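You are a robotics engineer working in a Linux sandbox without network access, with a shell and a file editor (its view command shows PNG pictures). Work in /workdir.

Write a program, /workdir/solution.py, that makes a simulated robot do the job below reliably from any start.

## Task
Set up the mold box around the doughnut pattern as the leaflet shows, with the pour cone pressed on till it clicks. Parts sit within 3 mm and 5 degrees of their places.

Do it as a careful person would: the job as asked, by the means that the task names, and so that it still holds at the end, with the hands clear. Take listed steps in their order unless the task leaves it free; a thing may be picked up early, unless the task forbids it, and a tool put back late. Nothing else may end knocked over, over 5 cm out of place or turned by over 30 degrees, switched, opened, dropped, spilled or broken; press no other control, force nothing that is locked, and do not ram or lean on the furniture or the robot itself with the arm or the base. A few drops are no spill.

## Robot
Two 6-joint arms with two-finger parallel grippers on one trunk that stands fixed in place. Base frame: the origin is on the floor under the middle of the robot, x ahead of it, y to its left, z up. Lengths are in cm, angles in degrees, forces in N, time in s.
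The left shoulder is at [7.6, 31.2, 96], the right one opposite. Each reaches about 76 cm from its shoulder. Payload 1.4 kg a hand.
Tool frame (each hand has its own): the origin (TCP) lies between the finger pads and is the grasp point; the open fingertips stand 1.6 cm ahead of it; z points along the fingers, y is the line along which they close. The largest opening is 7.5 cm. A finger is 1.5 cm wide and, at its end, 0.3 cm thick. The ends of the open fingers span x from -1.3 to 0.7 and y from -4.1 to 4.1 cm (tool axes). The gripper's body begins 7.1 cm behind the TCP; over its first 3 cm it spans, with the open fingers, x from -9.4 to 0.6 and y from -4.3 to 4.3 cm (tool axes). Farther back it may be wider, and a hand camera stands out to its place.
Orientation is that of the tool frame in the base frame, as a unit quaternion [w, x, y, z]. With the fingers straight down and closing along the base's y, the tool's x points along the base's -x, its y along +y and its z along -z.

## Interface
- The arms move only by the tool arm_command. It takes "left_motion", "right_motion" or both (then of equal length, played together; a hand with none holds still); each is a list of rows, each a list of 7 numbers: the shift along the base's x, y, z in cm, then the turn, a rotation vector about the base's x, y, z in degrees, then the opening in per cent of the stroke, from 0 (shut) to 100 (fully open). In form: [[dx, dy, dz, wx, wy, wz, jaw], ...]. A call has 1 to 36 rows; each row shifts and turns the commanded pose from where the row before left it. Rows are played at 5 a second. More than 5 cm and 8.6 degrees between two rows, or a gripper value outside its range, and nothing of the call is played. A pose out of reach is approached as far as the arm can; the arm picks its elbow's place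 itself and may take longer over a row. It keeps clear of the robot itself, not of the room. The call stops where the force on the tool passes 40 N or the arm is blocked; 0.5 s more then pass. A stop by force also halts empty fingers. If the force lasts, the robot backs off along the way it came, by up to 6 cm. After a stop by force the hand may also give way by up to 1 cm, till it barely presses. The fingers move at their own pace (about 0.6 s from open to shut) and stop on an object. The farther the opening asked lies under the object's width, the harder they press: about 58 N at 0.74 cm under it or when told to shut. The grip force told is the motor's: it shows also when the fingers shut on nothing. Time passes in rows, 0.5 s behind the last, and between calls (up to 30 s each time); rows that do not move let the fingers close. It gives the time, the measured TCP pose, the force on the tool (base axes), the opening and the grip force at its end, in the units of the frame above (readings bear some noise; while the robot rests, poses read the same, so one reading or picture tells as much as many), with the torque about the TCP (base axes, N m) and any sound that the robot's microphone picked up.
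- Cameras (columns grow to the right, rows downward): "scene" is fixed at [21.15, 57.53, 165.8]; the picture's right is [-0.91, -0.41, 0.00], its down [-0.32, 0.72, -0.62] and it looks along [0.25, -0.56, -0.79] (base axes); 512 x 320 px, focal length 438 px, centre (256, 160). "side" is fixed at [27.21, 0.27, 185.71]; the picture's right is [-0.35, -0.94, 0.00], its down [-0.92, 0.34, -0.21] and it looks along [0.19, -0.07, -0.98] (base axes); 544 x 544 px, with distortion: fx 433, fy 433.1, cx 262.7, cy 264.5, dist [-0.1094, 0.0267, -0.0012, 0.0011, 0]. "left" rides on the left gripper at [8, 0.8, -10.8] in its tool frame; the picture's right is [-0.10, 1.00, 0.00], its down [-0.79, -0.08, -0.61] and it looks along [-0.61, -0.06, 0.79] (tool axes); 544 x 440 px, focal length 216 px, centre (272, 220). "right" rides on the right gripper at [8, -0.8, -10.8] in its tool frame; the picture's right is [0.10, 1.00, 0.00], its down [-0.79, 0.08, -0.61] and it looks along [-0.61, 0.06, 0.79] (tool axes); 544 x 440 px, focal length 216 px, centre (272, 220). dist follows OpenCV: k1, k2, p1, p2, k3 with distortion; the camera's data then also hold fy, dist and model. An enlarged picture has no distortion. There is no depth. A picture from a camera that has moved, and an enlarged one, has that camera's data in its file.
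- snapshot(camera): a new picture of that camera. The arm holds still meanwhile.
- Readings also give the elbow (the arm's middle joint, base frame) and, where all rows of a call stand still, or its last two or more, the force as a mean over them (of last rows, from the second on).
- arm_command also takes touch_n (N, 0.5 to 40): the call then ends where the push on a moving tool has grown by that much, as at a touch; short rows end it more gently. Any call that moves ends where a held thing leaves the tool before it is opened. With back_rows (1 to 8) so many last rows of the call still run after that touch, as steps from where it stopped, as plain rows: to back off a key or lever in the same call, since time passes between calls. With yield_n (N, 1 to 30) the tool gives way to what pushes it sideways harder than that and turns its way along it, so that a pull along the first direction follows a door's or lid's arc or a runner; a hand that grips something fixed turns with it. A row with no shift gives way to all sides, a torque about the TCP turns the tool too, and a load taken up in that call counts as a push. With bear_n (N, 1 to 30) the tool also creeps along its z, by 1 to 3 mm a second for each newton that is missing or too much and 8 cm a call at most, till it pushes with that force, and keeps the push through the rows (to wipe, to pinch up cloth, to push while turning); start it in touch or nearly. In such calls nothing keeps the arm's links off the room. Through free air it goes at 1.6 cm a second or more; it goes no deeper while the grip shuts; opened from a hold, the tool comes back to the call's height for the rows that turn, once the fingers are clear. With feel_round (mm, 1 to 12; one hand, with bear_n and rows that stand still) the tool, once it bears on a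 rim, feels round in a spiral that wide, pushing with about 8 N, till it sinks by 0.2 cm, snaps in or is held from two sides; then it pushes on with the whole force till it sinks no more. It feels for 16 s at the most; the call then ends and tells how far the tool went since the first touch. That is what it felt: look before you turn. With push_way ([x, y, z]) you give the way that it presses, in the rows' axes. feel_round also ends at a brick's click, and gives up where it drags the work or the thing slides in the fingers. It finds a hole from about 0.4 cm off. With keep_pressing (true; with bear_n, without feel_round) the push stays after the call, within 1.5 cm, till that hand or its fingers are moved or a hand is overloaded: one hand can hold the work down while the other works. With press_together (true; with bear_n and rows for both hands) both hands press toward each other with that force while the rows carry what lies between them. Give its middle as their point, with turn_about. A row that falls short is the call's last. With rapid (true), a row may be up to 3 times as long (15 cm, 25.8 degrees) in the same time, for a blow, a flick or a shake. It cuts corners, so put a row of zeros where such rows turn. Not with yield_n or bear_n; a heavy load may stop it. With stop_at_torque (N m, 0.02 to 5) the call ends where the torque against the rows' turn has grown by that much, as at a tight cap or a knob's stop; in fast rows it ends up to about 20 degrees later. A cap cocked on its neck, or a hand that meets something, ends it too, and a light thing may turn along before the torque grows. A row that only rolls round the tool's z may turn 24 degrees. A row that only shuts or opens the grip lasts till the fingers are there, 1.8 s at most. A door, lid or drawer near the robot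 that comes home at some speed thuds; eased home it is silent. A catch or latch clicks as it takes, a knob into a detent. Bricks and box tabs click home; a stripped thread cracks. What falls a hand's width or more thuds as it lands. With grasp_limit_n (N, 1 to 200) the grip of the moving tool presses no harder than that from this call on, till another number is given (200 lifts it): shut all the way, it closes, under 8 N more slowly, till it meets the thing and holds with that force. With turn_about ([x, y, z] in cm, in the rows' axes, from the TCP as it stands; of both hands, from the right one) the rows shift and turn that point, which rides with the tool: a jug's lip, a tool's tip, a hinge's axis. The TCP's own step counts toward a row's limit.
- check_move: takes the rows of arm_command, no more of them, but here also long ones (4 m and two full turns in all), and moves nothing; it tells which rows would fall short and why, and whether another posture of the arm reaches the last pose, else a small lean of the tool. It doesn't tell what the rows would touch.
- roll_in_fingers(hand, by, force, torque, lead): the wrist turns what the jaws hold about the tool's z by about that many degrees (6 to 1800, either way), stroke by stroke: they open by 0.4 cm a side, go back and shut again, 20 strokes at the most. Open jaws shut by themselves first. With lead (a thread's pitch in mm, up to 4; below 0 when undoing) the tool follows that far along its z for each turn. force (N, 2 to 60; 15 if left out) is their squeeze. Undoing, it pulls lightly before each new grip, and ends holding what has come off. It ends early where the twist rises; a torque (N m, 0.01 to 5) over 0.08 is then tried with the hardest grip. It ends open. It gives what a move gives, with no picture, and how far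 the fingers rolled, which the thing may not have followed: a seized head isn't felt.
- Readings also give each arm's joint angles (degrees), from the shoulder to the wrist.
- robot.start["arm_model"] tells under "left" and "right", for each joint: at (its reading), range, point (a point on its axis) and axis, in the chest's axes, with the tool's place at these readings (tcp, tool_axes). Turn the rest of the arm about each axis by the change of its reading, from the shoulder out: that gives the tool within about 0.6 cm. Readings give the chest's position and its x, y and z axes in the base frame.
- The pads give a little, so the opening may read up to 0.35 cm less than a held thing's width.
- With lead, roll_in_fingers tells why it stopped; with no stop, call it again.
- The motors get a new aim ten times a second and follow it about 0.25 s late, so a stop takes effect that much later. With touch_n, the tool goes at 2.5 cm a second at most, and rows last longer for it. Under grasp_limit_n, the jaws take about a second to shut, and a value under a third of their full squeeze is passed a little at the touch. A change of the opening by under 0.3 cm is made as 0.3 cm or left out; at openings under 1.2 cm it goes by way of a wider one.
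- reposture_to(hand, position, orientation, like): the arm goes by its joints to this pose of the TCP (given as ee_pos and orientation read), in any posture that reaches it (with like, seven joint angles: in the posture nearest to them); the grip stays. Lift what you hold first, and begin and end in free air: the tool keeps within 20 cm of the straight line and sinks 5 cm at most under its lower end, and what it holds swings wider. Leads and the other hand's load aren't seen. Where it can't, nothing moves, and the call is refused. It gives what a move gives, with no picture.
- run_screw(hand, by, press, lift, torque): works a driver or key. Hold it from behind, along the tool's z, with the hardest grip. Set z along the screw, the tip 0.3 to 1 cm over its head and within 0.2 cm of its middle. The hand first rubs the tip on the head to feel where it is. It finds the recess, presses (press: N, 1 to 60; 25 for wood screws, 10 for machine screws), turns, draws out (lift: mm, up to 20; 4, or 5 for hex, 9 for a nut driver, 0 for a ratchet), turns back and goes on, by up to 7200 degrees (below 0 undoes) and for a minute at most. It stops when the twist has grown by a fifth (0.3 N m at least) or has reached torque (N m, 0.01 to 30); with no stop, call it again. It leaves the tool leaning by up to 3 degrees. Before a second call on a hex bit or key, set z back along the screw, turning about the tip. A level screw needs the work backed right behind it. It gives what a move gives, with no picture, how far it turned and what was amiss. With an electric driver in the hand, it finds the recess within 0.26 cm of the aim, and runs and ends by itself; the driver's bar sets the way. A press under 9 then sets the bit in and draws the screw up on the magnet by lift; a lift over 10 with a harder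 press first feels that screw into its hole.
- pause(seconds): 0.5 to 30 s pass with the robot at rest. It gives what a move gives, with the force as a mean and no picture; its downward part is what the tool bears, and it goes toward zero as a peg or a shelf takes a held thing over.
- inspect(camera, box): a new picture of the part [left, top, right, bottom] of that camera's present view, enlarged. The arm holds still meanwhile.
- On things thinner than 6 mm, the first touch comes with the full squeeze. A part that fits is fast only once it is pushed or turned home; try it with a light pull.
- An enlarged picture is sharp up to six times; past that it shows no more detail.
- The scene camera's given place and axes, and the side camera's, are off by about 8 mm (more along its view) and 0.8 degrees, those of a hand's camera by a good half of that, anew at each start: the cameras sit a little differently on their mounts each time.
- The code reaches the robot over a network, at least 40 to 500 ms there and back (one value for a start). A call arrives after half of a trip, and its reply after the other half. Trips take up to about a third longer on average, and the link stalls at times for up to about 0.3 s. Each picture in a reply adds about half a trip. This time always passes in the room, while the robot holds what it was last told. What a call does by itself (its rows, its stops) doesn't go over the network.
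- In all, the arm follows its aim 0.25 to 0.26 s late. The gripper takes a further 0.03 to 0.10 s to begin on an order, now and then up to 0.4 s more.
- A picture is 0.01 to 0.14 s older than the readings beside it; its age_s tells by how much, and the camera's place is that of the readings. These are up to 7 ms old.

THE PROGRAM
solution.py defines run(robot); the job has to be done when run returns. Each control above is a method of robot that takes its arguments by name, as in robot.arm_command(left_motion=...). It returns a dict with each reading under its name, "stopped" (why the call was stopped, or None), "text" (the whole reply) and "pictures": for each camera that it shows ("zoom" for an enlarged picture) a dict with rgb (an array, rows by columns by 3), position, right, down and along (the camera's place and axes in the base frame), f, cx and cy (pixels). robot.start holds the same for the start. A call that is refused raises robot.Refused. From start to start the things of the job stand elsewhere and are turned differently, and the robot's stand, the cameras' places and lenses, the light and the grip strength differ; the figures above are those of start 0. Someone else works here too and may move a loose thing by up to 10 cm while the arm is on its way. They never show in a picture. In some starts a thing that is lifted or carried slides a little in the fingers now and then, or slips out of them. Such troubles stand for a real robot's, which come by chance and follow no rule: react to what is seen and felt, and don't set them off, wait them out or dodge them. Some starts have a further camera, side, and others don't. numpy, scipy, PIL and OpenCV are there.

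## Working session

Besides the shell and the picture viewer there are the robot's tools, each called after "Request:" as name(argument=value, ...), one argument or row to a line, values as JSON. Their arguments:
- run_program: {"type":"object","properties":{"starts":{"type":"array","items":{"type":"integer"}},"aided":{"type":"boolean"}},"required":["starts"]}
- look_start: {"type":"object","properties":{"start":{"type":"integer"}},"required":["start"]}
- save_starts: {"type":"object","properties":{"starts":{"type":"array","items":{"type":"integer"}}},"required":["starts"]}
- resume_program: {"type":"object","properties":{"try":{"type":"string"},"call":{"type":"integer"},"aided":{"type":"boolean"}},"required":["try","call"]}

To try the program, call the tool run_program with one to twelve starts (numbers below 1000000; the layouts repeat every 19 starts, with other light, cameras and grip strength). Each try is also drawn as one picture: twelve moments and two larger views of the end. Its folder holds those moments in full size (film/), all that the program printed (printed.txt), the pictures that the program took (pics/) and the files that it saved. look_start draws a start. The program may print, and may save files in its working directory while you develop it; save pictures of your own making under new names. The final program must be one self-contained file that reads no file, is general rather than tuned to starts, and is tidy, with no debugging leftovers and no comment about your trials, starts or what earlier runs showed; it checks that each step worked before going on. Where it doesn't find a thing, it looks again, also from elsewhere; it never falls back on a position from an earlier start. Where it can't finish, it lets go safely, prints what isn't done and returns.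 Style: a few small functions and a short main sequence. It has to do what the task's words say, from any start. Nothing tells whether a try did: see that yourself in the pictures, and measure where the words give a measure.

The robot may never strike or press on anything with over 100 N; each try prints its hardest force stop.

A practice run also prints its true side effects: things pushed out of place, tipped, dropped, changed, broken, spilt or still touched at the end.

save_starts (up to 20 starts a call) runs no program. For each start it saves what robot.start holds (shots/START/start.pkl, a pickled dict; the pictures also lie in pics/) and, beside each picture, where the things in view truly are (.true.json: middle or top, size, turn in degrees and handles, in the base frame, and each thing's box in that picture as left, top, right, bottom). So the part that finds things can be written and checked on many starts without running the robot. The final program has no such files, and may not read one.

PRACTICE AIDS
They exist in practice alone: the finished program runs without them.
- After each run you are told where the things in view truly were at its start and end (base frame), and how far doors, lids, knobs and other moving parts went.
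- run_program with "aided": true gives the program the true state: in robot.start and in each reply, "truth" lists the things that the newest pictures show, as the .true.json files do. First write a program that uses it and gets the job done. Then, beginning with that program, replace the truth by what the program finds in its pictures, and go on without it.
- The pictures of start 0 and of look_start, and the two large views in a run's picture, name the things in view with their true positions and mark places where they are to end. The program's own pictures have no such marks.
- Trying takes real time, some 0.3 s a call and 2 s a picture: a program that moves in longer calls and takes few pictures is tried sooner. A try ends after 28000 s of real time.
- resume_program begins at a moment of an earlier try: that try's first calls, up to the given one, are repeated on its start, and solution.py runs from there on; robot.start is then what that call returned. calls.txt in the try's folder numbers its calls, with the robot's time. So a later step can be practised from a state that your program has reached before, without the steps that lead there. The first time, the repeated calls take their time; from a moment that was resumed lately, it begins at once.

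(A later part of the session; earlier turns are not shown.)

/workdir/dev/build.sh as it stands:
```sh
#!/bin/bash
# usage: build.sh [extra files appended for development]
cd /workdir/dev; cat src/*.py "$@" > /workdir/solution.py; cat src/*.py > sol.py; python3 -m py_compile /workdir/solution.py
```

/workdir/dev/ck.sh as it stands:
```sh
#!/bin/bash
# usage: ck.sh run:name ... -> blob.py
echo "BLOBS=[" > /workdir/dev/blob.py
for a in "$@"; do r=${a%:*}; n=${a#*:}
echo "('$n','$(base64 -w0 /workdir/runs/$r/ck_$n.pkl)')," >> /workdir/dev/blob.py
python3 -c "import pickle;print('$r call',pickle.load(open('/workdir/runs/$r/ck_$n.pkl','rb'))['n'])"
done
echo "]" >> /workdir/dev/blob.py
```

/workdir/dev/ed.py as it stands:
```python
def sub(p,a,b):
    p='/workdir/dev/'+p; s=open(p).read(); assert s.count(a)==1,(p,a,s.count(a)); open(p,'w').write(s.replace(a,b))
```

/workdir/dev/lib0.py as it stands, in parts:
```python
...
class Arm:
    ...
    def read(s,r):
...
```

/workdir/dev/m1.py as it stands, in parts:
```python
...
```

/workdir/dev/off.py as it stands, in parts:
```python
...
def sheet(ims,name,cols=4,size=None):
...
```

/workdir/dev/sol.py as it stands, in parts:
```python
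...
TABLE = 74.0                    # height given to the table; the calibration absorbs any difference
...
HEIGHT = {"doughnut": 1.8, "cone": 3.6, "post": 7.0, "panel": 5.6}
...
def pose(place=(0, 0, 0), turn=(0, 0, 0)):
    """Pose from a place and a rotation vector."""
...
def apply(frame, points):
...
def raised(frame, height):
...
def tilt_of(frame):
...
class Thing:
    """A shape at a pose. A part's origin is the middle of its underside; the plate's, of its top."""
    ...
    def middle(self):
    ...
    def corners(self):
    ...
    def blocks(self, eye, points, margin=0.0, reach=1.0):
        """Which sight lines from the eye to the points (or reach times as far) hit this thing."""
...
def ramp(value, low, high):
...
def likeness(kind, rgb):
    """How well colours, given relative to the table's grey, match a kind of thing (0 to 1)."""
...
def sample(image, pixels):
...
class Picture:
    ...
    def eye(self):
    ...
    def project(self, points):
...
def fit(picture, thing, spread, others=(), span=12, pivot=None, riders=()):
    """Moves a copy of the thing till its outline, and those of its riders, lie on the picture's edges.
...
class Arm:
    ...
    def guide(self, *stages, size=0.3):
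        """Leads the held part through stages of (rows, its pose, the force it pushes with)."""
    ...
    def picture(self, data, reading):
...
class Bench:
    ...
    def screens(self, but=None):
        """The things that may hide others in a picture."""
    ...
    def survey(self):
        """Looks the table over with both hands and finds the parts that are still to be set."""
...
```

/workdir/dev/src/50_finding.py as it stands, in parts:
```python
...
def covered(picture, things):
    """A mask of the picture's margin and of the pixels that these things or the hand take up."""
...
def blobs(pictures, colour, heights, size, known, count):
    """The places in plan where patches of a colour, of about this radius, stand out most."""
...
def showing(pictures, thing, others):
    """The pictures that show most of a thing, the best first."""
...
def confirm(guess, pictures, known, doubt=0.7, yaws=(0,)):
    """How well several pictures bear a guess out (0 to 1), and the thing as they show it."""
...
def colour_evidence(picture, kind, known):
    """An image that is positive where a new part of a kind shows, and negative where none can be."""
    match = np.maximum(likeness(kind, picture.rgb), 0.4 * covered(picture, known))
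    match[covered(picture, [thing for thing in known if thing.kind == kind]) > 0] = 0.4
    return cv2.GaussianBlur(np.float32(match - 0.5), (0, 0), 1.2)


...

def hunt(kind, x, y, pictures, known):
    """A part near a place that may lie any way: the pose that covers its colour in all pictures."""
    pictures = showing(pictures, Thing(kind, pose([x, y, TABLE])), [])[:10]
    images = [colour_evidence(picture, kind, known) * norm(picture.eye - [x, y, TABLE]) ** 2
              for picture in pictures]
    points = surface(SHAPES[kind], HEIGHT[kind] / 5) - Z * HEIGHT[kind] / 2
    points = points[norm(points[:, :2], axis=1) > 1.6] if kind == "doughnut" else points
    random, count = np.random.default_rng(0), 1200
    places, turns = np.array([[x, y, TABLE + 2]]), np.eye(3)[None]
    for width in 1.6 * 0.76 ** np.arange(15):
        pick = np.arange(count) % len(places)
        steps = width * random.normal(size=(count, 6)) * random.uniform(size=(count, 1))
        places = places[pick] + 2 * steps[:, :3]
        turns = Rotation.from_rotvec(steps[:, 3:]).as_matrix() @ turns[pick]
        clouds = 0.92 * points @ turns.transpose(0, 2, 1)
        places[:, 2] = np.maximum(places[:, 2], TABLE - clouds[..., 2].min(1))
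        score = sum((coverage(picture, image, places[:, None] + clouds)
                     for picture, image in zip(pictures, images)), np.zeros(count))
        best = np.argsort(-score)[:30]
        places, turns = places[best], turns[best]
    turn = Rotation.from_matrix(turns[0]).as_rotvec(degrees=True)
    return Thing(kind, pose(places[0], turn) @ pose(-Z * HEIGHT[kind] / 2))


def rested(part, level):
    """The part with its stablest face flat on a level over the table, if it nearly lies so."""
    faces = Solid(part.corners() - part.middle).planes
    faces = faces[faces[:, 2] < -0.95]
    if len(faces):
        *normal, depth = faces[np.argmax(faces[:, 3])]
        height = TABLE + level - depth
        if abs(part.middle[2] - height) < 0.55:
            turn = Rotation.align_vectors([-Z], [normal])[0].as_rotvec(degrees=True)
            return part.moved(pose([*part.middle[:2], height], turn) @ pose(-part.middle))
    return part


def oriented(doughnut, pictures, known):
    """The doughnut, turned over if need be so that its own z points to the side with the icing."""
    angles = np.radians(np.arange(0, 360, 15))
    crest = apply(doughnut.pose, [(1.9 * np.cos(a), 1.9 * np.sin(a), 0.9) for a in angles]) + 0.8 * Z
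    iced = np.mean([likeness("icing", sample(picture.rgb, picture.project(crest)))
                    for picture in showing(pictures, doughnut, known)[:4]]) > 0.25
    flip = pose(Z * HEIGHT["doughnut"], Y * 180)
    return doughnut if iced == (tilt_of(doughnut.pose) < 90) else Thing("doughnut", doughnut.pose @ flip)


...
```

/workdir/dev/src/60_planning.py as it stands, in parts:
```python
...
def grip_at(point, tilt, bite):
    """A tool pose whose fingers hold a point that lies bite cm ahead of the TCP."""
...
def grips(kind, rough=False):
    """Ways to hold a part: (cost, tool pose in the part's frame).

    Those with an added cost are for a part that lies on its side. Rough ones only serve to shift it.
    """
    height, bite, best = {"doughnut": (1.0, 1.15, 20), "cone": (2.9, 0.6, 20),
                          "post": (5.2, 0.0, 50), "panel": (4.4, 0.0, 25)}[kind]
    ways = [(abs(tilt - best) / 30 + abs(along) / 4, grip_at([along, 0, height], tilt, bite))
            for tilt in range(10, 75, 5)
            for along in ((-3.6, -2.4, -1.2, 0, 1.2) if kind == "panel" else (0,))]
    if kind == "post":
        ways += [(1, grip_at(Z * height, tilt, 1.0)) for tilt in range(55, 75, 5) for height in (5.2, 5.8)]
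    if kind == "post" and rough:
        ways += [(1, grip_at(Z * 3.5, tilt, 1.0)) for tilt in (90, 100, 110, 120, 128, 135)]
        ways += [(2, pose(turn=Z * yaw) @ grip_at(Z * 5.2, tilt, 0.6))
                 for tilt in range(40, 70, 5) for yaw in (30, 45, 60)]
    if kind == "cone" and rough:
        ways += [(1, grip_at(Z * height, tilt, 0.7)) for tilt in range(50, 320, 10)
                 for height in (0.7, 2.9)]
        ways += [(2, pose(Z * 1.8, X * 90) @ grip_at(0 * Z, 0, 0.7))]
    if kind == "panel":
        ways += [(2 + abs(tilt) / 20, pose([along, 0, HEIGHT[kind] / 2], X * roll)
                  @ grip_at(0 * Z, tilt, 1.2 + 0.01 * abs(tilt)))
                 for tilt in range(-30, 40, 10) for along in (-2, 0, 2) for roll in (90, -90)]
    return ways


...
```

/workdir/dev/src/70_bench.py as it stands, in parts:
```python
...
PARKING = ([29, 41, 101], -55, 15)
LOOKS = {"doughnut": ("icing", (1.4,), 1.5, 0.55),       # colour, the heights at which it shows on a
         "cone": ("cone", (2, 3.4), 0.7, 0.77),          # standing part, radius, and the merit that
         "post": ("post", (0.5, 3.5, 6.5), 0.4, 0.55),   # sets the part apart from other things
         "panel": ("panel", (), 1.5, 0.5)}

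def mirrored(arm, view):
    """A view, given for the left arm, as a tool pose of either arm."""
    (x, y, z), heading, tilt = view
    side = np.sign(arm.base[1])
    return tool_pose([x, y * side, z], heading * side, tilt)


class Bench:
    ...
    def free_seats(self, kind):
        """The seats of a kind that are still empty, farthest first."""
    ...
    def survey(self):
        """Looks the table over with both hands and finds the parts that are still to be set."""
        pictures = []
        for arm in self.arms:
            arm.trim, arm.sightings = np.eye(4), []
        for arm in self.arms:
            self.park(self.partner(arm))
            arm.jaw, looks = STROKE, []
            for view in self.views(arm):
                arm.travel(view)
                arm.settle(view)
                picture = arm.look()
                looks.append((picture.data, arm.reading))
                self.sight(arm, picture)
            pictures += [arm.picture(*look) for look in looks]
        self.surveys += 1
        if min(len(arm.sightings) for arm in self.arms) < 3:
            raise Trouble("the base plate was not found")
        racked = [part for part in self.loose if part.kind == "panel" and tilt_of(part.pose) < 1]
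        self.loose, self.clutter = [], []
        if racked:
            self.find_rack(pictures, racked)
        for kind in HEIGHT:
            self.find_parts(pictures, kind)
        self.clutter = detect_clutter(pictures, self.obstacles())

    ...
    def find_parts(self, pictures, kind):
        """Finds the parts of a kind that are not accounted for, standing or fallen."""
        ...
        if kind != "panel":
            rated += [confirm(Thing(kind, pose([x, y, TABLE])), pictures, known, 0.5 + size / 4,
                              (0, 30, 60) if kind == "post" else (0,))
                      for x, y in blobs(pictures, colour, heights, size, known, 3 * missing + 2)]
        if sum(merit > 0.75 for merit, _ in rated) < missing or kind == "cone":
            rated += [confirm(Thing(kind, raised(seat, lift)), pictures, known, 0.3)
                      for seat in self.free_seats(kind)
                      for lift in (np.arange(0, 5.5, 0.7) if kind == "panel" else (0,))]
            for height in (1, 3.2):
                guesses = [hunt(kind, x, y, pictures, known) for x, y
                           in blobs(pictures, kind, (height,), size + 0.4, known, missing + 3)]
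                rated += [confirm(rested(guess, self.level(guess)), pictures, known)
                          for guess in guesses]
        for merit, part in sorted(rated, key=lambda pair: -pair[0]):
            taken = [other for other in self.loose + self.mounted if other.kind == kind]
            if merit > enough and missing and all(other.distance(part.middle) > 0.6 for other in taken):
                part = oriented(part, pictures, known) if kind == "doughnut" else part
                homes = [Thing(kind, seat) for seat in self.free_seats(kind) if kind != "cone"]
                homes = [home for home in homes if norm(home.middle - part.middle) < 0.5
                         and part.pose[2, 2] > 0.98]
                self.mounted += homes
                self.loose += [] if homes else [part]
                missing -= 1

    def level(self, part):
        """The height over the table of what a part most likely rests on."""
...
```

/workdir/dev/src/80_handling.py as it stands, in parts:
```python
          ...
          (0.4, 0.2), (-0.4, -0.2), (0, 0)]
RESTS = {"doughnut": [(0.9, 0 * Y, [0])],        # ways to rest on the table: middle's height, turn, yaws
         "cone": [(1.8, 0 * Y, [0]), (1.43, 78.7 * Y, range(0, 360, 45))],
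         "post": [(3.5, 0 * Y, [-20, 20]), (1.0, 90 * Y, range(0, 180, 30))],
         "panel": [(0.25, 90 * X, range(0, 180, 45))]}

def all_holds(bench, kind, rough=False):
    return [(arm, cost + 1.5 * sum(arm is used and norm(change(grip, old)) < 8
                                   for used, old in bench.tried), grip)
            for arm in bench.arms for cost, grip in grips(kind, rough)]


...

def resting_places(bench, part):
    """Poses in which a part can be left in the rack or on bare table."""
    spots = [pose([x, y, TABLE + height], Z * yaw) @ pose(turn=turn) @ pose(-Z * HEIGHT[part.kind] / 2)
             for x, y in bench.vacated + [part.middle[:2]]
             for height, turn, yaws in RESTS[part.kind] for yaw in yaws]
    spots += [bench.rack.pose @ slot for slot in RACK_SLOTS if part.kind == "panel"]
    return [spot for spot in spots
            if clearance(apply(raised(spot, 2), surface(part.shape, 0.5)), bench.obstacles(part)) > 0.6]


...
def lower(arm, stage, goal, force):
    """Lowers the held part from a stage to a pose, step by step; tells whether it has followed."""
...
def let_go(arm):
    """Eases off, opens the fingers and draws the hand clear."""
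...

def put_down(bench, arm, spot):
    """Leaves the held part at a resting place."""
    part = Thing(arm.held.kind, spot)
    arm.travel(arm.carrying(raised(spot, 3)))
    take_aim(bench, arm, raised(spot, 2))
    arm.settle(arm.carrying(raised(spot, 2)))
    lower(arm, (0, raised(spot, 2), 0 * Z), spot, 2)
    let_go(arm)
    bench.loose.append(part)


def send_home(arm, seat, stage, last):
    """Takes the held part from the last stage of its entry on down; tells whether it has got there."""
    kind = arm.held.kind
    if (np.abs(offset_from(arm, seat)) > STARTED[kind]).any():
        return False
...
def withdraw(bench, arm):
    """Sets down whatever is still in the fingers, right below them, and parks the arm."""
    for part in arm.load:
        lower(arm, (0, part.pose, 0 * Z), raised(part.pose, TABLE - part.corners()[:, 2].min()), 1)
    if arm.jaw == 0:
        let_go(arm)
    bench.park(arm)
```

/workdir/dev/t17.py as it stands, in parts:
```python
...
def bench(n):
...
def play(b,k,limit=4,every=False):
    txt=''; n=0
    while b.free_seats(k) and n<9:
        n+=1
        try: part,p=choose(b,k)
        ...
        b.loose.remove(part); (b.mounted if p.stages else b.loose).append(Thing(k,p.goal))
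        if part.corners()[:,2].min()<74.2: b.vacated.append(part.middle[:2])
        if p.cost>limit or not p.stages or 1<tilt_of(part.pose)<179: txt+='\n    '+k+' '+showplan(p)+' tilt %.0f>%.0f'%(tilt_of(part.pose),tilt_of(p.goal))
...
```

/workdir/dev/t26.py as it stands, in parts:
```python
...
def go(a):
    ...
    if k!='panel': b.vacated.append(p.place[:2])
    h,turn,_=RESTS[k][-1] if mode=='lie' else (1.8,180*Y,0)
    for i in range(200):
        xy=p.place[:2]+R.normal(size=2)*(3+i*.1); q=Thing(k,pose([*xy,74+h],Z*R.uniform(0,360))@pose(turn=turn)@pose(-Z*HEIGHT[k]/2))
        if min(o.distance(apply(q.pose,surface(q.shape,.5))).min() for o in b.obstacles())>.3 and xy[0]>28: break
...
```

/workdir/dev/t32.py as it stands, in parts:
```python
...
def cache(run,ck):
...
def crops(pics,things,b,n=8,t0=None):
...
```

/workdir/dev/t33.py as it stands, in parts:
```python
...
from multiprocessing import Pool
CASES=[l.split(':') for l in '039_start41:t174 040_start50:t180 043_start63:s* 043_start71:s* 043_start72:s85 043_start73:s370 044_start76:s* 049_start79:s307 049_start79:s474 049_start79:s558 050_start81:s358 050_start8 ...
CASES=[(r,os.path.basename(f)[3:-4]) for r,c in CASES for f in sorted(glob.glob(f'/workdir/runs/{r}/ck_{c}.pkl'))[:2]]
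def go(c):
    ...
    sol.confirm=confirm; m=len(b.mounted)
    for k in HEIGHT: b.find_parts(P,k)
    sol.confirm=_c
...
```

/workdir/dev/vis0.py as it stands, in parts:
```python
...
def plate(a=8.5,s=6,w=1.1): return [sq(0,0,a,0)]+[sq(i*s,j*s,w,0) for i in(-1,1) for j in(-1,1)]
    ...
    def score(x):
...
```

View /workdir/pics/b.png

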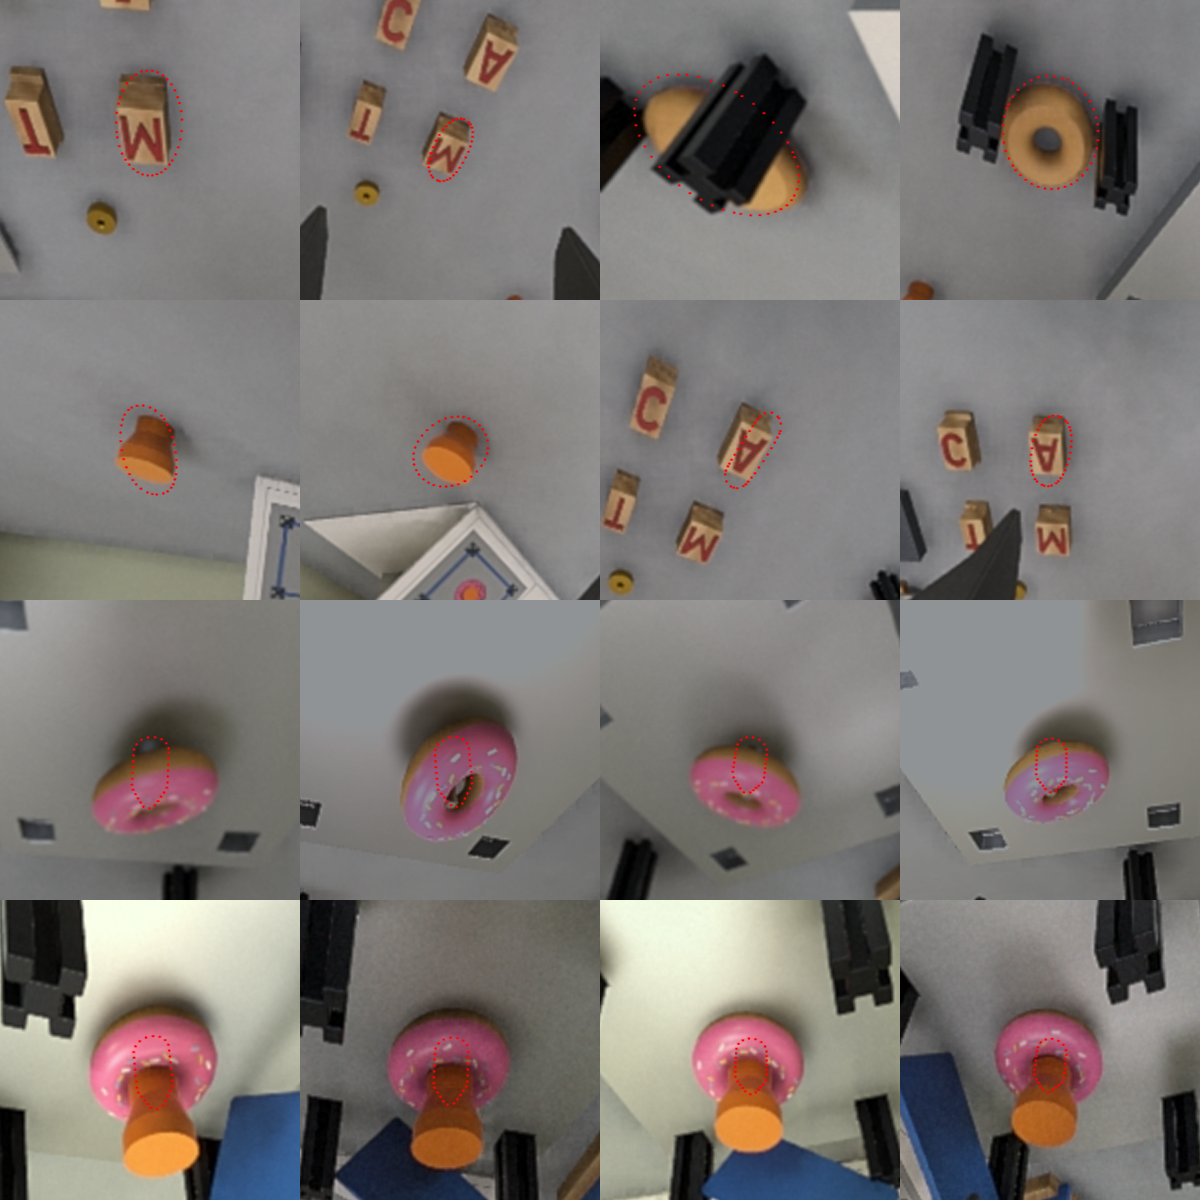

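```bash
cd /workdir/dev; cat > /tmp/e.py <<'E'
import sys; sys.path.insert(0,'/workdir/dev')
from ed import sub
F='src/50_finding.py'
sub(F,'def hunt(kind, x, y, pictures, known):','def hunt(kind, place, pictures, known):')
sub(F,'''showing(pictures, Thing(kind, pose([x, y, TABLE])), [])[:10]
    images = [colour_evidence(picture, kind, known) * norm(picture.eye - [x, y, TABLE]) ** 2''','''showing(pictures, Thing(kind, pose(place - Z * HEIGHT[kind] / 2)), [])[:10]
    images = [colour_evidence(picture, kind, known) * norm(picture.eye - place) ** 2''')
sub(F,'np.array([[x, y, TABLE + 2]]), np.eye(3)[None]','np.array([place]), np.eye(3)[None]')
sub(F,'''        best = np.argsort(-score)[:30]
''','''        if kind == "doughnut":
            score[np.abs(turns[:, 2, 2]) < 0.7] = -np.inf        # it can't stand on its rim
        best = np.argsort(-score)[:30]
''')
B='src/70_bench.py'
sub(B,'''            for height in (1, 3.2):
                guesses = [hunt(kind, x, y, pictures, known) for x, y
                           in blobs(pictures, kind, (height,), size + 0.4, known, missing + 3)]
                rated += [confirm(rested(guess, self.level(guess)), pictures, known)
                          for guess in guesses]
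''','''            places = [(x, y, TABLE + height) for height in (1, 3.2)
                      for x, y in blobs(pictures, kind, (height,), size + 0.4, known, missing + 3)]
            places += [apply(seat, Z * 1.3 * HEIGHT[kind]) for seat in self.free_seats(kind)]
            guesses = [hunt(kind, np.array(place), pictures, known) for place in places]
            rated += [confirm(rested(guess, self.level(guess)), pictures, known) for guess in guesses]
''')
sub(B,'''        for kind in HEIGHT:
            self.find_parts(pictures, kind)''','''        for kind in LOOKS:
            self.find_parts(pictures, kind)''')
s=open(B).read(); a=s.index('LOOKS = {'); b=s.index('def mirrored')
s=s[:a]+'''LOOKS = {"post": ("post", (0.5, 3.5, 6.5), 0.4, 0.55),   # colour, the heights at which it shows on a
         "cone": ("cone", (2, 3.4), 0.7, 0.77),          # standing part, radius, and the merit that
         "doughnut": ("icing", (1.4,), 1.5, 0.55),       # sets the part apart from other things
         "panel": ("panel", (), 1.5, 0.5)}


'''+s[b:]
open(B,'w').write(s)
E
python3 /tmp/e.py; ./build.sh; sed -i 's/for k in HEIGHT: b.find_parts/for k in LOOKS: b.find_parts/; s/39_start41:t174 040_start50:t180/39_start41:s174 040_start50:s180 041_start55:s* 043_start57:s230 043_start64:s* 044_start77:s104 044_start78:s354/' t33.py; OMP_NUM_THREADS=1 timeout 575 python3 t33.py | grep "missing\|Error"
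```

```text
039_start41 s174 15s missing 0 [('post', ([ 43.1, -31.7,  75. ]), 90, '0.92'), ('post', ([ 42.6, -15.1,  77.5]), 180, '0.84')] other {'post': (0.57, 41, -56, 76)}
040_start50 s180 15s missing 0 [('cone', ([31. , -9.3, 75.4]), 79, '1.00')] other {'post': (0.35, 33, -21, 78), 'cone': (0.79, 45, -39, 75)}
041_start55 s176 16s missing 0 [('post', ([60.1, 21.2, 75. ]), 90, '1.00')] other {'post': (0.57, 50, -49, 75)}
041_start55 s264 16s missing 0 [('post', ([60., 21., 75.]), 90, '1.00'), ('post', ([ 36.3, -11.6,  75. ]), 90, '0.96')] other {'post': (0.53, 51, -58, 78)}
043_start57 s230 2s missing 0 [] other {'post': (0.2, 22, 10, 78)}
043_start64 s135 19s missing 0 [] other {'post': (0.48, 44, -59, 79)}
043_start64 s220 15s missing 0 [] other {'post': (0.33, 22, 7, 78)}
044_start77 s104 16s missing 0 [] other {'post': (0.31, 36, -24, 78), 'cone': (0.71, 48, -40, 76)}
044_start78 s354 4s missing 0 [('panel', ([ 47.4, -14. ,  79. ]), 0, '0.96')] other {'panel': (0.17, 47, -13, 82)}
043_start63 s190 52s missing 1 [] other {'post': (0.22, 22, 5, 78), 'cone': (0.66, 59, -40, 75), 'doughnut': (0.54, 59, -40, 76)}
043_start63 s269 49s missing 0 [('doughnut', ([ 59.1, -39.9,  75.7]), 154, '0.71')] other {'post': (0.36, 59, -55, 78), 'cone': (0.71, 59, -40, 75), 'doughnut': (0.57, 51, -41, 75)}
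043_start71 s185 47s missing 0 [('doughnut', ([53.2,  4.8, 77.1]), 0, '1.00')] other {'post': (0.41, 22, 9, 78), 'cone': (0.74, 48, -37, 75), 'doughnut': (0.55, 48, -37, 76)}
043_start71 s260 46s missing 0 [('doughnut', ([52.9,  4.6, 77.1]), 0, '0.99')] other {'post': (0.39, 25, -45, 78), 'cone': (0.74, 38, -44, 75), 'doughnut': (0.64, 47, -36, 76)}
043_start72 s85 59s missing 0 [('doughnut', ([49.9, -6.8, 75.2]), 171, '0.94')] other {'post': (0.28, 22, 9, 78), 'cone': (0.69, 51, -30, 75), 'doughnut': (0.66, 51, -30, 76)}
043_start73 s370 14s missing 1 [] other {'panel': (0.44, 52, 4, 82)}
044_start76 s179 4s missing 0 [] other {'post': (0.32, 22, 9, 78)}
044_start76 s255 18s missing 0 [('post', ([52.3, 19.9, 75. ]), 90, '0.97')] other {'post': (0.64, 51, -50, 75)}
049_start79 s307 12s missing 0 [('panel', ([55.1, 10.9, 75.3]), 70, '0.84')] other {'panel': (0.3, 74, -8, 79)}
049_start79 s474 9s missing 0 [('panel', ([55.2, 10.7, 75.1]), 112, '0.91')] other {'panel': (0.26, 71, -16, 80)}
049_start79 s558 9s missing 0 [('panel', ([55.5, 10.8, 74.8]), 111, '0.88')] other {'panel': (0.27, 73, -7, 79)}
050_start81 s358 8s missing 0 [('panel', ([58.7, 29.4, 74.2]), 90, '0.79')] other {'panel': (0.35, 78, 5, 80)}
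050_start81 s433 8s missing 0 [('panel', ([59. , 29.6, 74.2]), 90, '0.85')] other {'panel': (0.25, 78, 5, 80)}
050_start81 s507 8s missing 0 [('panel', ([58.9, 29.8, 74.2]), 90, '0.81')] other {'panel': (0.33, 79, 6, 79)}
051_start84 s290 14s missing 0 [('panel', ([40.6, 15.5, 75. ]), 73, '0.88')] other {'panel': (0.31, 82, 20, 77)}
051_start84 s490 8s missing 0 [('panel', ([40.5, 15.1, 75.4]), 108, '0.83')] other {'panel': (0.27, 82, 26, 78)}
051_start84 s604 9s missing 0 [('panel', ([47.8,  4. , 81.8]), 0, '0.70')] other {'panel': (0.44, 79, 15, 78)}/workdir/dev/t32.py:11: RuntimeWarning: invalid value encountered in divide
  keep.update(pics=[(p.data,p.camera,(p.data['rgb'][5,5]/p.rgb[5,5]),T(p.hand)) for p in pics],plate=s.plate.pose,rack=s.rack.pose,loose=T(s.loose),mounted=T(s.mounted))
```

```bash
cd /workdir/dev; cat > t34.py <<'E'
from t32 import *
from multiprocessing import Pool
def filled(t,P,known):
    A=np.radians(np.arange(0,360,15)); pts=apply(t.pose,[(2.4*np.cos(a),2.4*np.sin(a),.95) for a in A]); v=[]
    for p in showing(P,t,known)[:4]:
        ok=np.ones(len(pts),bool)
        for o in known+p.hand: ok&=~o.blocks(p.eye,pts)
        v.append(likeness('doughnut',sample(p.rgb,p.project(pts[ok]))).mean())
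    return np.round(v,2)
def go(c):
    b,P=cache(*c); b.find_parts(P,'post'); K=b.screens(); txt=str(c); ims=[]
    pl=[(x,y,75) for x,y in blobs(P,'doughnut',(1,),1.9,K,3)]+[b.plate.place+2.3*Z]
    for q in pl:
        g=hunt('doughnut',np.array(q),P,K); m,t=confirm(rested(g,b.level(g)),P,K); txt+='\n  %s %.0f %.2f %s'%(t.middle.round(1),tilt_of(t.pose),m,filled(t,P,K))
    return txt,crops(P,[t],b,4)
if __name__=='__main__':
    ims=[]
    for t,i in Pool(2).imap(go,[('043_start63','s190'),('043_start63','s269'),('043_start72','s85'),('043_start71','s260')]): print(t); ims+=i
    b,P=cache('043_start73','s370'); g=hunt('panel',np.array([52,4,82.]),P,b.screens()); print(g.middle,tilt_of(g.pose),b.plate.place,[(t.kind,t.middle.round(1)) for t in b.mounted+b.loose if t.kind=='panel'])
    sheet(ims[:8]+crops(P,[g],b,8),'b',4)
E
OMP_NUM_THREADS=1 python3 t34.py
```

```text
('043_start63', 's190')
  [47.1 55.5 74.9] 0 0.38 [0.73 1.   1.   0.9 ]
  [53.6 55.8 74.9] 0 0.34 [0.54 0.79 1.   1.  ]
  [ 58.6 -40.2  76.2] 44 0.54 [0.62 0.68 0.57 0.66]
  [59.1  1.5 77.1] 0 0.36 [0.54 0.85 0.74 0.71]
('043_start63', 's269')
  [49.1 55.3 75.2] 9 0.25 [0.64 1.   0.94 1.  ]
  [ 59.  -40.1  75.7] 26 0.69 [0.48 0.38 0.63 0.83]
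  [ 50.9 -40.6  75.2] 9 0.57 [0.37 0.58 0.66 0.65]
  [58.9  2.1 77.1] 0 0.39 [0.65 0.85 0.77 0.71]
('043_start72', 's85')
  [50.1 -7.1 75.2] 9 0.93 [0.93 1.   1.   1.  ]
  [ 50.5 -30.1  76.2] 44 0.65 [0.52 0.59 0.35 0.52]
  [ 69.1 -10.5  76.2] 44 0.42 [0.44 0.61 0.64 0.38]
  [53.1 11.6 76.1] 46 0.00 [0. 0. 0. 0.]
('043_start71', 's260')
  [52.6  4.6 77.4] 31 0.47 [0.77 0.79 0.73 0.99]
  [ 47.5 -36.3  76.2] 44 0.63 [0.49 0.44 0.32 0.61]
  [ 47.  -44.7  75.7] 26 0.36 [0.33 0.37 0.44 0.55]
  [52.5  4.8 77.4] 31 0.51 [0.87 0.79 0.85 0.98]
[52.7   3.75 81.63] 34.75526469770725 [46.58  2.57 76.2 ] [('panel', array([55.8, 17.7, 77.3])), ('panel', array([55. , 21.2, 77.3])), ('panel', array([54.1, 24.7, 77.3]))]
```

View /workdir/pics/b.png

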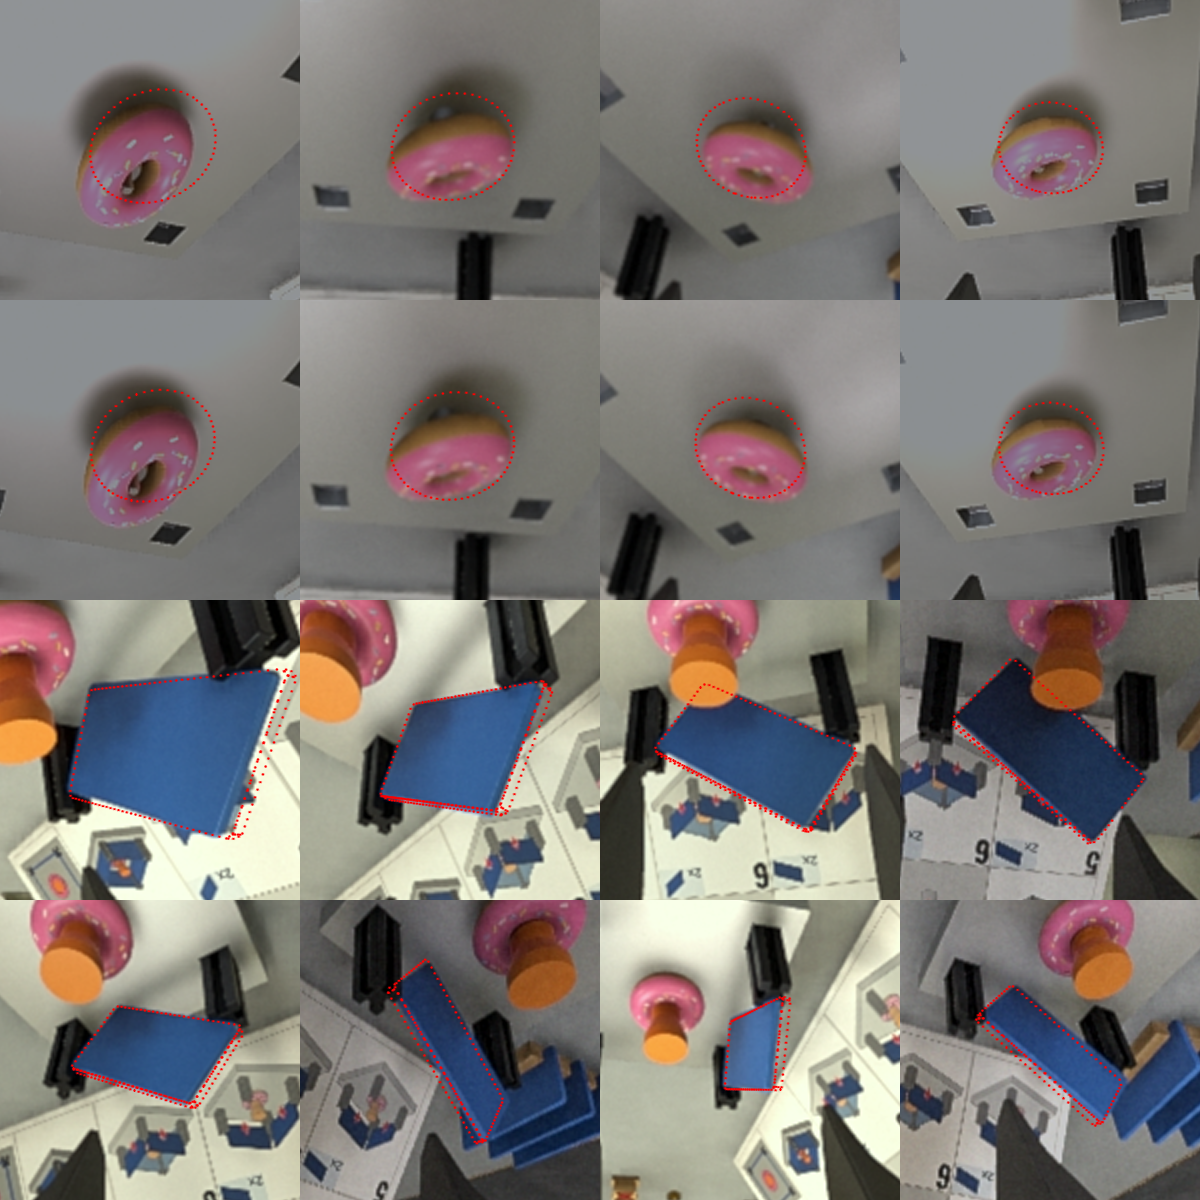

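```bash
cd /workdir/dev; cat > /tmp/e.py <<'E'
import sys; sys.path.insert(0,'/workdir/dev')
from ed import sub
F='src/50_finding.py'
sub(F,'''    match = np.maximum(likeness(kind, picture.rgb), 0.4 * covered(picture, known))
''','''    lit = ramp(picture.rgb[..., 0], 0.7, 0.95) if kind == "doughnut" else 1      # its shadow is tinged
    match = np.maximum(likeness(kind, picture.rgb) * lit, 0.4 * covered(picture, known))
''')
sub(F,'''def rested(part, level):''','''def polished(part, pictures, known):
    """The part, shifted and turned freely to fit its outline in one picture after the other."""
    for picture in 2 * showing(pictures, part, known)[3::-1]:
        span = np.clip(picture.focal / norm(part.middle - picture.eye), 5, 24)
        seen = fit(picture, part, [0.3] * 3 + [4] * 3, known + picture.hand, span, pose(part.middle))
        part = seen if seen.support > 0.5 else part
    return part


def rested(part, level):''')
sub(F,'''def oriented(doughnut, pictures, known):
    """The doughnut, turned over if need be so that its own z points to the side with the icing."""
    angles = np.radians(np.arange(0, 360, 15))
    crest = apply(doughnut.pose, [(1.9 * np.cos(a), 1.9 * np.sin(a), 0.9) for a in angles]) + 0.8 * Z
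    iced = np.mean([likeness("icing", sample(picture.rgb, picture.project(crest)))
                    for picture in showing(pictures, doughnut, known)[:4]]) > 0.25
''','''def ring_match(colour, doughnut, radius, lift, pictures, known):
    """How well a circle about a doughnut's middle shows a colour, in the better pictures."""
    angles = np.radians(np.arange(0, 360, 15))
    ring = apply(doughnut.pose, [(radius * np.cos(a), radius * np.sin(a), 0.95) for a in angles])
    return np.median([likeness(colour, sample(picture.rgb, picture.project(ring + lift * Z))).mean()
                      for picture in showing(pictures, doughnut, known)[:3]] or [0])


def oriented(doughnut, pictures, known):
    """The doughnut, turned over if need be so that its own z points to the side with the icing."""
    iced = ring_match("icing", doughnut, 1.9, 0.8, pictures, known) > 0.25
''')
B='src/70_bench.py'
sub(B,'''            rated += [confirm(rested(guess, self.level(guess)), pictures, known) for guess in guesses]
''','''            guesses += [polished(guess, pictures, known) for guess in guesses]
            rated += [confirm(rested(guess, self.level(guess)), pictures, known) for guess in guesses]
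        if kind == "doughnut":
            rated = [(merit, oriented(part, pictures, known)) for merit, part in rated
                     if ring_match(kind, part, 2.4, 0, pictures, known) > 0.75]
''')
sub(B,'''                part = oriented(part, pictures, known) if kind == "doughnut" else part
''','')
E
python3 /tmp/e.py; ./build.sh; OMP_NUM_THREADS=1 timeout 578 python3 t33.py 2>&1 | grep "missing\|Error"
```

```text
039_start41 s174 19s missing 0 [('post', ([ 43.1, -31.7,  75. ]), 90, '0.92'), ('post', ([ 42.6, -15.1,  77.5]), 180, '0.84')] other {'post': (0.66, 40, -56, 76)}
040_start50 s180 18s missing 0 [('cone', ([31. , -9.3, 75.4]), 79, '1.00')] other {'post': (0.35, 33, -21, 78), 'cone': (0.79, 45, -39, 75)}
041_start55 s176 20s missing 0 [('post', ([60.1, 21.2, 75. ]), 90, '1.00')] other {'post': (0.57, 50, -49, 75)}
041_start55 s264 21s missing 0 [('post', ([60., 21., 75.]), 90, '1.00'), ('post', ([ 36.3, -11.6,  75. ]), 90, '0.96')] other {'post': (0.53, 51, -58, 78)}
043_start57 s230 2s missing 0 [] other {'post': (0.2, 22, 10, 78)}
043_start64 s135 24s missing 0 [] other {'post': (0.48, 44, -59, 79)}
043_start64 s220 21s missing 0 [] other {'post': (0.33, 22, 7, 78)}
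044_start77 s104 18s missing 0 [] other {'post': (0.31, 36, -24, 78), 'cone': (0.71, 48, -40, 76)}
044_start78 s354 5s missing 0 [('panel', ([ 47.4, -14. ,  79. ]), 0, '0.96')] other {'panel': (0.17, 47, -13, 82)}
043_start63 s190 55s missing 0 [('doughnut', ([58.6,  1.6, 78.1]), 22, '0.79')] other {'post': (0.22, 22, 5, 78), 'cone': (0.72, 59, -40, 75), 'doughnut': (0.38, 59, -41, 76)}
043_start63 s269 54s missing 0 [('doughnut', ([58.6,  2.1, 78.1]), 22, '0.81')] other {'post': (0.36, 59, -55, 78), 'cone': (0.76, 51, -48, 75), 'doughnut': (0.67, 59, -40, 76)}
043_start71 s185 58s missing 0 [('doughnut', ([53.2,  4.8, 77.1]), 0, '1.00')] other {'post': (0.41, 22, 9, 78), 'cone': (0.74, 48, -37, 75), 'doughnut': (0.48, 57, 59, 76)}
043_start71 s260 53s missing 0 [('doughnut', ([52.9,  4.6, 77.1]), 0, '0.99')] other {'post': (0.39, 25, -45, 78), 'cone': (0.74, 38, -44, 75), 'doughnut': (0.71, 47, -44, 76)}
043_start72 s85 64s missing 0 [('doughnut', ([50.1, -6.6, 75. ]), 180, '0.94')] other {'post': (0.28, 22, 9, 78), 'cone': (0.73, 51, -30, 75), 'doughnut': (0.72, 51, -30, 76)}
043_start73 s370 18s missing 1 [] other {'panel': (0.45, 52, 4, 82)}
044_start76 s179 4s missing 0 [] other {'post': (0.32, 22, 9, 78)}
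044_start76 s255 22s missing 0 [('post', ([52.3, 19.9, 75. ]), 90, '0.97')] other {'post': (0.64, 51, -50, 75)}
049_start79 s307 16s missing 0 [('panel', ([54.8, 10.8, 75.5]), 69, '0.87')] other {'panel': (0.3, 74, -8, 79)}
049_start79 s474 11s missing 0 [('panel', ([55.1, 11. , 75.3]), 112, '0.91')] other {'panel': (0.26, 71, -16, 80)}
049_start79 s558 12s missing 0 [('panel', ([55. , 10.5, 75.1]), 111, '0.91')] other {'panel': (0.27, 73, -7, 79)}
050_start81 s358 11s missing 0 [('panel', ([58.7, 29.5, 74.2]), 90, '0.80')] other {'panel': (0.35, 78, 5, 80)}
050_start81 s433 11s missing 0 [('panel', ([59. , 29.6, 74.2]), 90, '0.86')] other {'panel': (0.25, 78, 5, 80)}
050_start81 s507 11s missing 0 [('panel', ([59. , 29.7, 74.2]), 90, '0.83')] other {'panel': (0.33, 79, 6, 79)}
051_start84 s290 18s missing 0 [('panel', ([40.6, 15.5, 75. ]), 73, '0.88')] other {'panel': (0.31, 82, 20, 77)}
051_start84 s490 11s missing 0 [('panel', ([40.5, 15.3, 75.3]), 110, '0.88')] other {'panel': (0.27, 82, 26, 78)}
051_start84 s604 12s missing 0 [('panel', ([48. ,  4.3, 81.4]), 2, '0.86')] other {'panel': (0.44, 79, 15, 78)}
```

```bash
cd /workdir/dev; cat > /tmp/e.py <<'E'
import sys; sys.path.insert(0,'/workdir/dev')
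from ed import sub
H='src/80_handling.py'
s=open(H).read(); a=s.index('RESTS = {'); b=s.index('def all_holds')
s=s[:a]+'''RESTS = {"doughnut": [(0 * Y, [0])],             # ways to rest on the table: a turn, and yaws for it
         "cone": [(0 * Y, [0]), (78.7 * Y, range(0, 360, 45))],
         "post": [(0 * Y, [-20, 20]), (90 * Y, range(0, 180, 30))],
         "panel": [(90 * X, range(0, 180, 45))]}
TIPPING = {"doughnut": 105, "cone": 115}         # tilts from which an upturned part is tipped over


'''+s[b:]
a=s.index('def resting_places'); b=s.index('    spots += [bench.rack')
s=s[:a]+'''def upturned(part):
    return tilt_of(part.pose) > TIPPING.get(part.kind, 180) - 5 and part.kind in TIPPING


def on_table(part):
    return raised(part.pose, TABLE - part.corners()[:, 2].min())


def resting_places(bench, part):
    """Poses in which a part can be left in the rack or on bare table."""
    rests = [(TIPPING[part.kind] * Y, range(0, 360, 30))] if upturned(part) else RESTS[part.kind]
    spots = [on_table(Thing(part.kind, pose([x, y, 0], Z * yaw) @ pose(turn=turn)
                            @ pose(-Z * HEIGHT[part.kind] / 2)))
             for x, y in bench.vacated + [part.middle[:2]] for turn, yaws in rests for yaw in yaws]
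'''+s[b:]
open(H,'w').write(s)
sub(H,'''    lower(arm, (0, raised(spot, 2), 0 * Z), spot, 2)
    let_go(arm)
    bench.loose.append(part)
''','''    lower(arm, (0, raised(spot, 2), 0 * Z), spot, 2)
    if upturned(part) and part.kind == "doughnut":
        roll_over(arm, spot)
    let_go(arm)
    if upturned(part):
        bench.survey()
    else:
        bench.loose.append(part)
''')
sub(H,'''def put_down(''','''def roll_over(arm, spot):
    """Rolls the doughnut on its rim, so that it swings between the fingers till its icing is on top."""
    way = -spot[:3, 2] * [1, 1, 0]
    arm.guide((0, spot, -2 * Z), (5, spot, -4 * Z), (20, pose(3.5 * way - 0.6 * Z) @ spot, way - 4 * Z))


def put_down(''')
sub(H,'raised(part.pose, TABLE - part.corners()[:, 2].min()), 1)','on_table(part), 1)')
P='src/60_planning.py'
sub(P,'''    if kind == "cone" and rough:''','''    if kind == "doughnut" and rough:
        ways += [(1, grip_at(Z * 0.85, tilt, 1.0)) for tilt in (135, 140, 145, 150, 210, 215, 220)]
    if kind == "cone" and rough:''')
E
python3 /tmp/e.py; ./build.sh; sed -i "s/h,turn,_=RESTS\[k\]\[-1\] if mode=='lie' else (1.8,180\*Y,0)/turn=RESTS[k][-1][0] if mode=='lie' else 180*Y/; s/q=Thing(k,pose(\[\*xy,74+h\],Z\*R.uniform(0,360))@pose(turn=turn)@pose(-Z\*HEIGHT\[k\]\/2))/q=Thing(k,on_table(Thing(k,pose([*xy,74],Z*R.uniform(0,360))@pose(turn=turn)@pose(-Z*HEIGHT[k]\/2))))/" t26.py
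sed -i "s/^        if part.corners()\[:,2\].min()<74.2: b.vacated/        if upturned(part): return txt+' '+showplan(p)\n&/" t17.py; OMP_NUM_THREADS=1 timeout 280 python3 t26.py doughnut inv;  OMP_NUM_THREADS=1 timeout 280 python3 t26.py cone inv 0 1 2 3 4 5 6 7 8 9
```

```text
0 doughnut at [ 38. -29.] axis [-0.  0.] r15.3 t145 a1 h-5>-60 [ 38. -29.]>[ 38. -30.] RELAY 3s
1 doughnut at [ 36. -17.] axis [-0. -0.] r15.3 t140 a1 h26>-30 [ 36. -17.]>[ 37. -17.] RELAY 3s
2 doughnut at [ 38. -33.] axis [0. 0.] r15.4 t150 a-0 h32>0 [ 38. -33.]>[ 41. -30.] RELAY 3s
3 doughnut at [ 39. -33.] axis [-0. -0.] r15.3 t140 a1 h-8>-60 [ 39. -33.]>[ 39. -34.] RELAY 3s
4 doughnut at [ 50. -28.] axis [ 0. -0.] r17.9 t140 a1 h7>90 [ 50. -28.]>[ 50. -27.] RELAY 2s
5 doughnut at [ 38. -13.] axis [0. 0.] r15.6 t140 a1 h22>76 [ 38. -13.]>[ 38. -12.] RELAY 4s
6 doughnut at [ 38. -10.] axis [-0. -0.] r15.4 t145 a1 h32>120 [ 38. -10.]>[37. -8.] RELAY 3s
7 doughnut at [ 29. -22.] axis [ 0. -0.] r16.1 t150 a-0 h108>42 [ 29. -22.]>[ 29. -23.] RELAY 3s
8 doughnut at [ 40. -29.] axis [0. 0.] r15.3 t145 a1 h9>-60 [ 40. -29.]>[ 41. -30.] RELAY 3s
9 doughnut at [52. -7.] axis [ 0. -0.] r17.4 t140 a1 h49>136 [52. -7.]>[51. -8.] RELAY 2s
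10 doughnut at [ 40. -26.] axis [-0. -0.] r15.3 t145 a1 h7>-60 [ 40. -26.]>[ 41. -27.] RELAY 3s
11 doughnut at [ 38. -15.] axis [-0.  0.] r15.3 t145 a1 h32>90 [ 38. -15.]>[ 38. -14.] RELAY 3s
12 doughnut at [ 54. -16.] axis [ 0. -0.]     FAIL the doughnut is out of reach 1s
13 doughnut at [ 41. -25.] axis [-0. -0.] r15.3 t145 a1 h4>-60 [ 41. -25.]>[ 42. -25.] RELAY 3s
14 doughnut at [40.  4.] axis [0. 0.] l15.4 t145 a1 h-31>-120 [40.  4.]>[37.  2.] RELAY 3s
15 doughnut at [ 60. -22.] axis [0. 0.] r15.7 t140 a1 h7>-90 [ 60. -22.]>[ 56. -25.] RELAY 2s
16 doughnut at [35. 20.] axis [-0.  0.] l15.3 t150 a-0 h-15>-30 [35. 20.]>[36. 17.] RELAY 3s
17 doughnut at [ 45. -21.] axis [-0.  0.] r16.2 t145 a-1 h-57>-16 [ 45. -21.]>[ 49. -15.] RELAY 2s
18 doughnut at [ 55. -24.] axis [-0. -0.] r15.9 t140 a1 h1>106 [ 55. -24.]>[ 55. -24.] RELAY 2s
0 cone at [44. -8.] axis [ 0. -0.] r14.4 t160 a-0 h96>0 [44. -8.]>[ 41. -25.] RELAY 10s
1 cone at [ 39. -29.] axis [-0. -0.] r14.1 t160 a-0 h22>30 [ 39. -29.]>[ 39. -15.] RELAY 7s
2 cone at [ 63. -37.] axis [-0.  0.] r14.4 t130 a1 h-34>20 [ 63. -37.]>[ 43. -29.] RELAY 4s
3 cone at [ 58. -28.] axis [0. 0.] r14.3 t150 a0 h3>-60 [ 58. -28.]>[ 41. -35.] RELAY 7s
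4 cone at [ 45. -22.] axis [-0.  0.] r14.4 t160 a-0 h-59>0 [ 45. -22.]>[ 52. -27.] RELAY 7s
5 cone at [ 46. -18.] axis [0. 0.] r14.3 t160 a-0 h-41>30 [ 46. -18.]>[ 36. -16.] RELAY 8s
6 cone at [44. -8.] axis [-0.  0.] r14.1 t130 a1 h23>30 [44. -8.]>[38. -8.] RELAY 9s
7 cone at [ 53. -22.] axis [-0.  0.] r14.4 t150 a0 h14>90 [ 53. -22.]>[ 28. -22.] RELAY 7s
8 cone at [ 33. -10.] axis [0. 0.] r14.0 t160 a-0 h35>0 [ 33. -10.]>[ 40. -29.] RELAY 9s
9 cone at [30. -1.] axis [-0. -0.] l14.2 t130 a1 h-55>-40 [30. -1.]>[32. -2.] RELAY 9s
```

```bash
cd /workdir/dev; cat > m12.py <<'E'
_adv2=advance; FAKE=[1]
def advance(b,kind):
    if FAKE and kind=='doughnut':
        FAKE.pop()
        for t in b.loose:
            if t.kind=='doughnut' and tilt_of(t.pose)<90: t.pose=t.pose@pose(Z*1.8,Y*180)
    if kind=='cone': raise SystemExit
    _adv2(b,kind)
E
ls ../runs/044_start79/ | grep ck_ | tr '\n' ' '; grep doughnut ../runs/044_start79/log.txt; ./ck.sh 043_start72:s85 044_start79:$(grep -m1 doughnut ../runs/044_start79/log.txt | cut -d' ' -f1 | tr -d '#'); ./build.sh debug.py m2.py blob.py m1.py m12.py
```

```text
ck_109.pkl ck_137.pkl ck_167.pkl ck_196.pkl ck_224.pkl ck_254.pkl ck_288.pkl ck_335.pkl ck_371.pkl ck_80.pkl #80 doughnut r1.0 t20 a-0 h-15>40 [ 38. -35.]>[48. -1.]
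043_start72 call 85
044_start79 call 80
```

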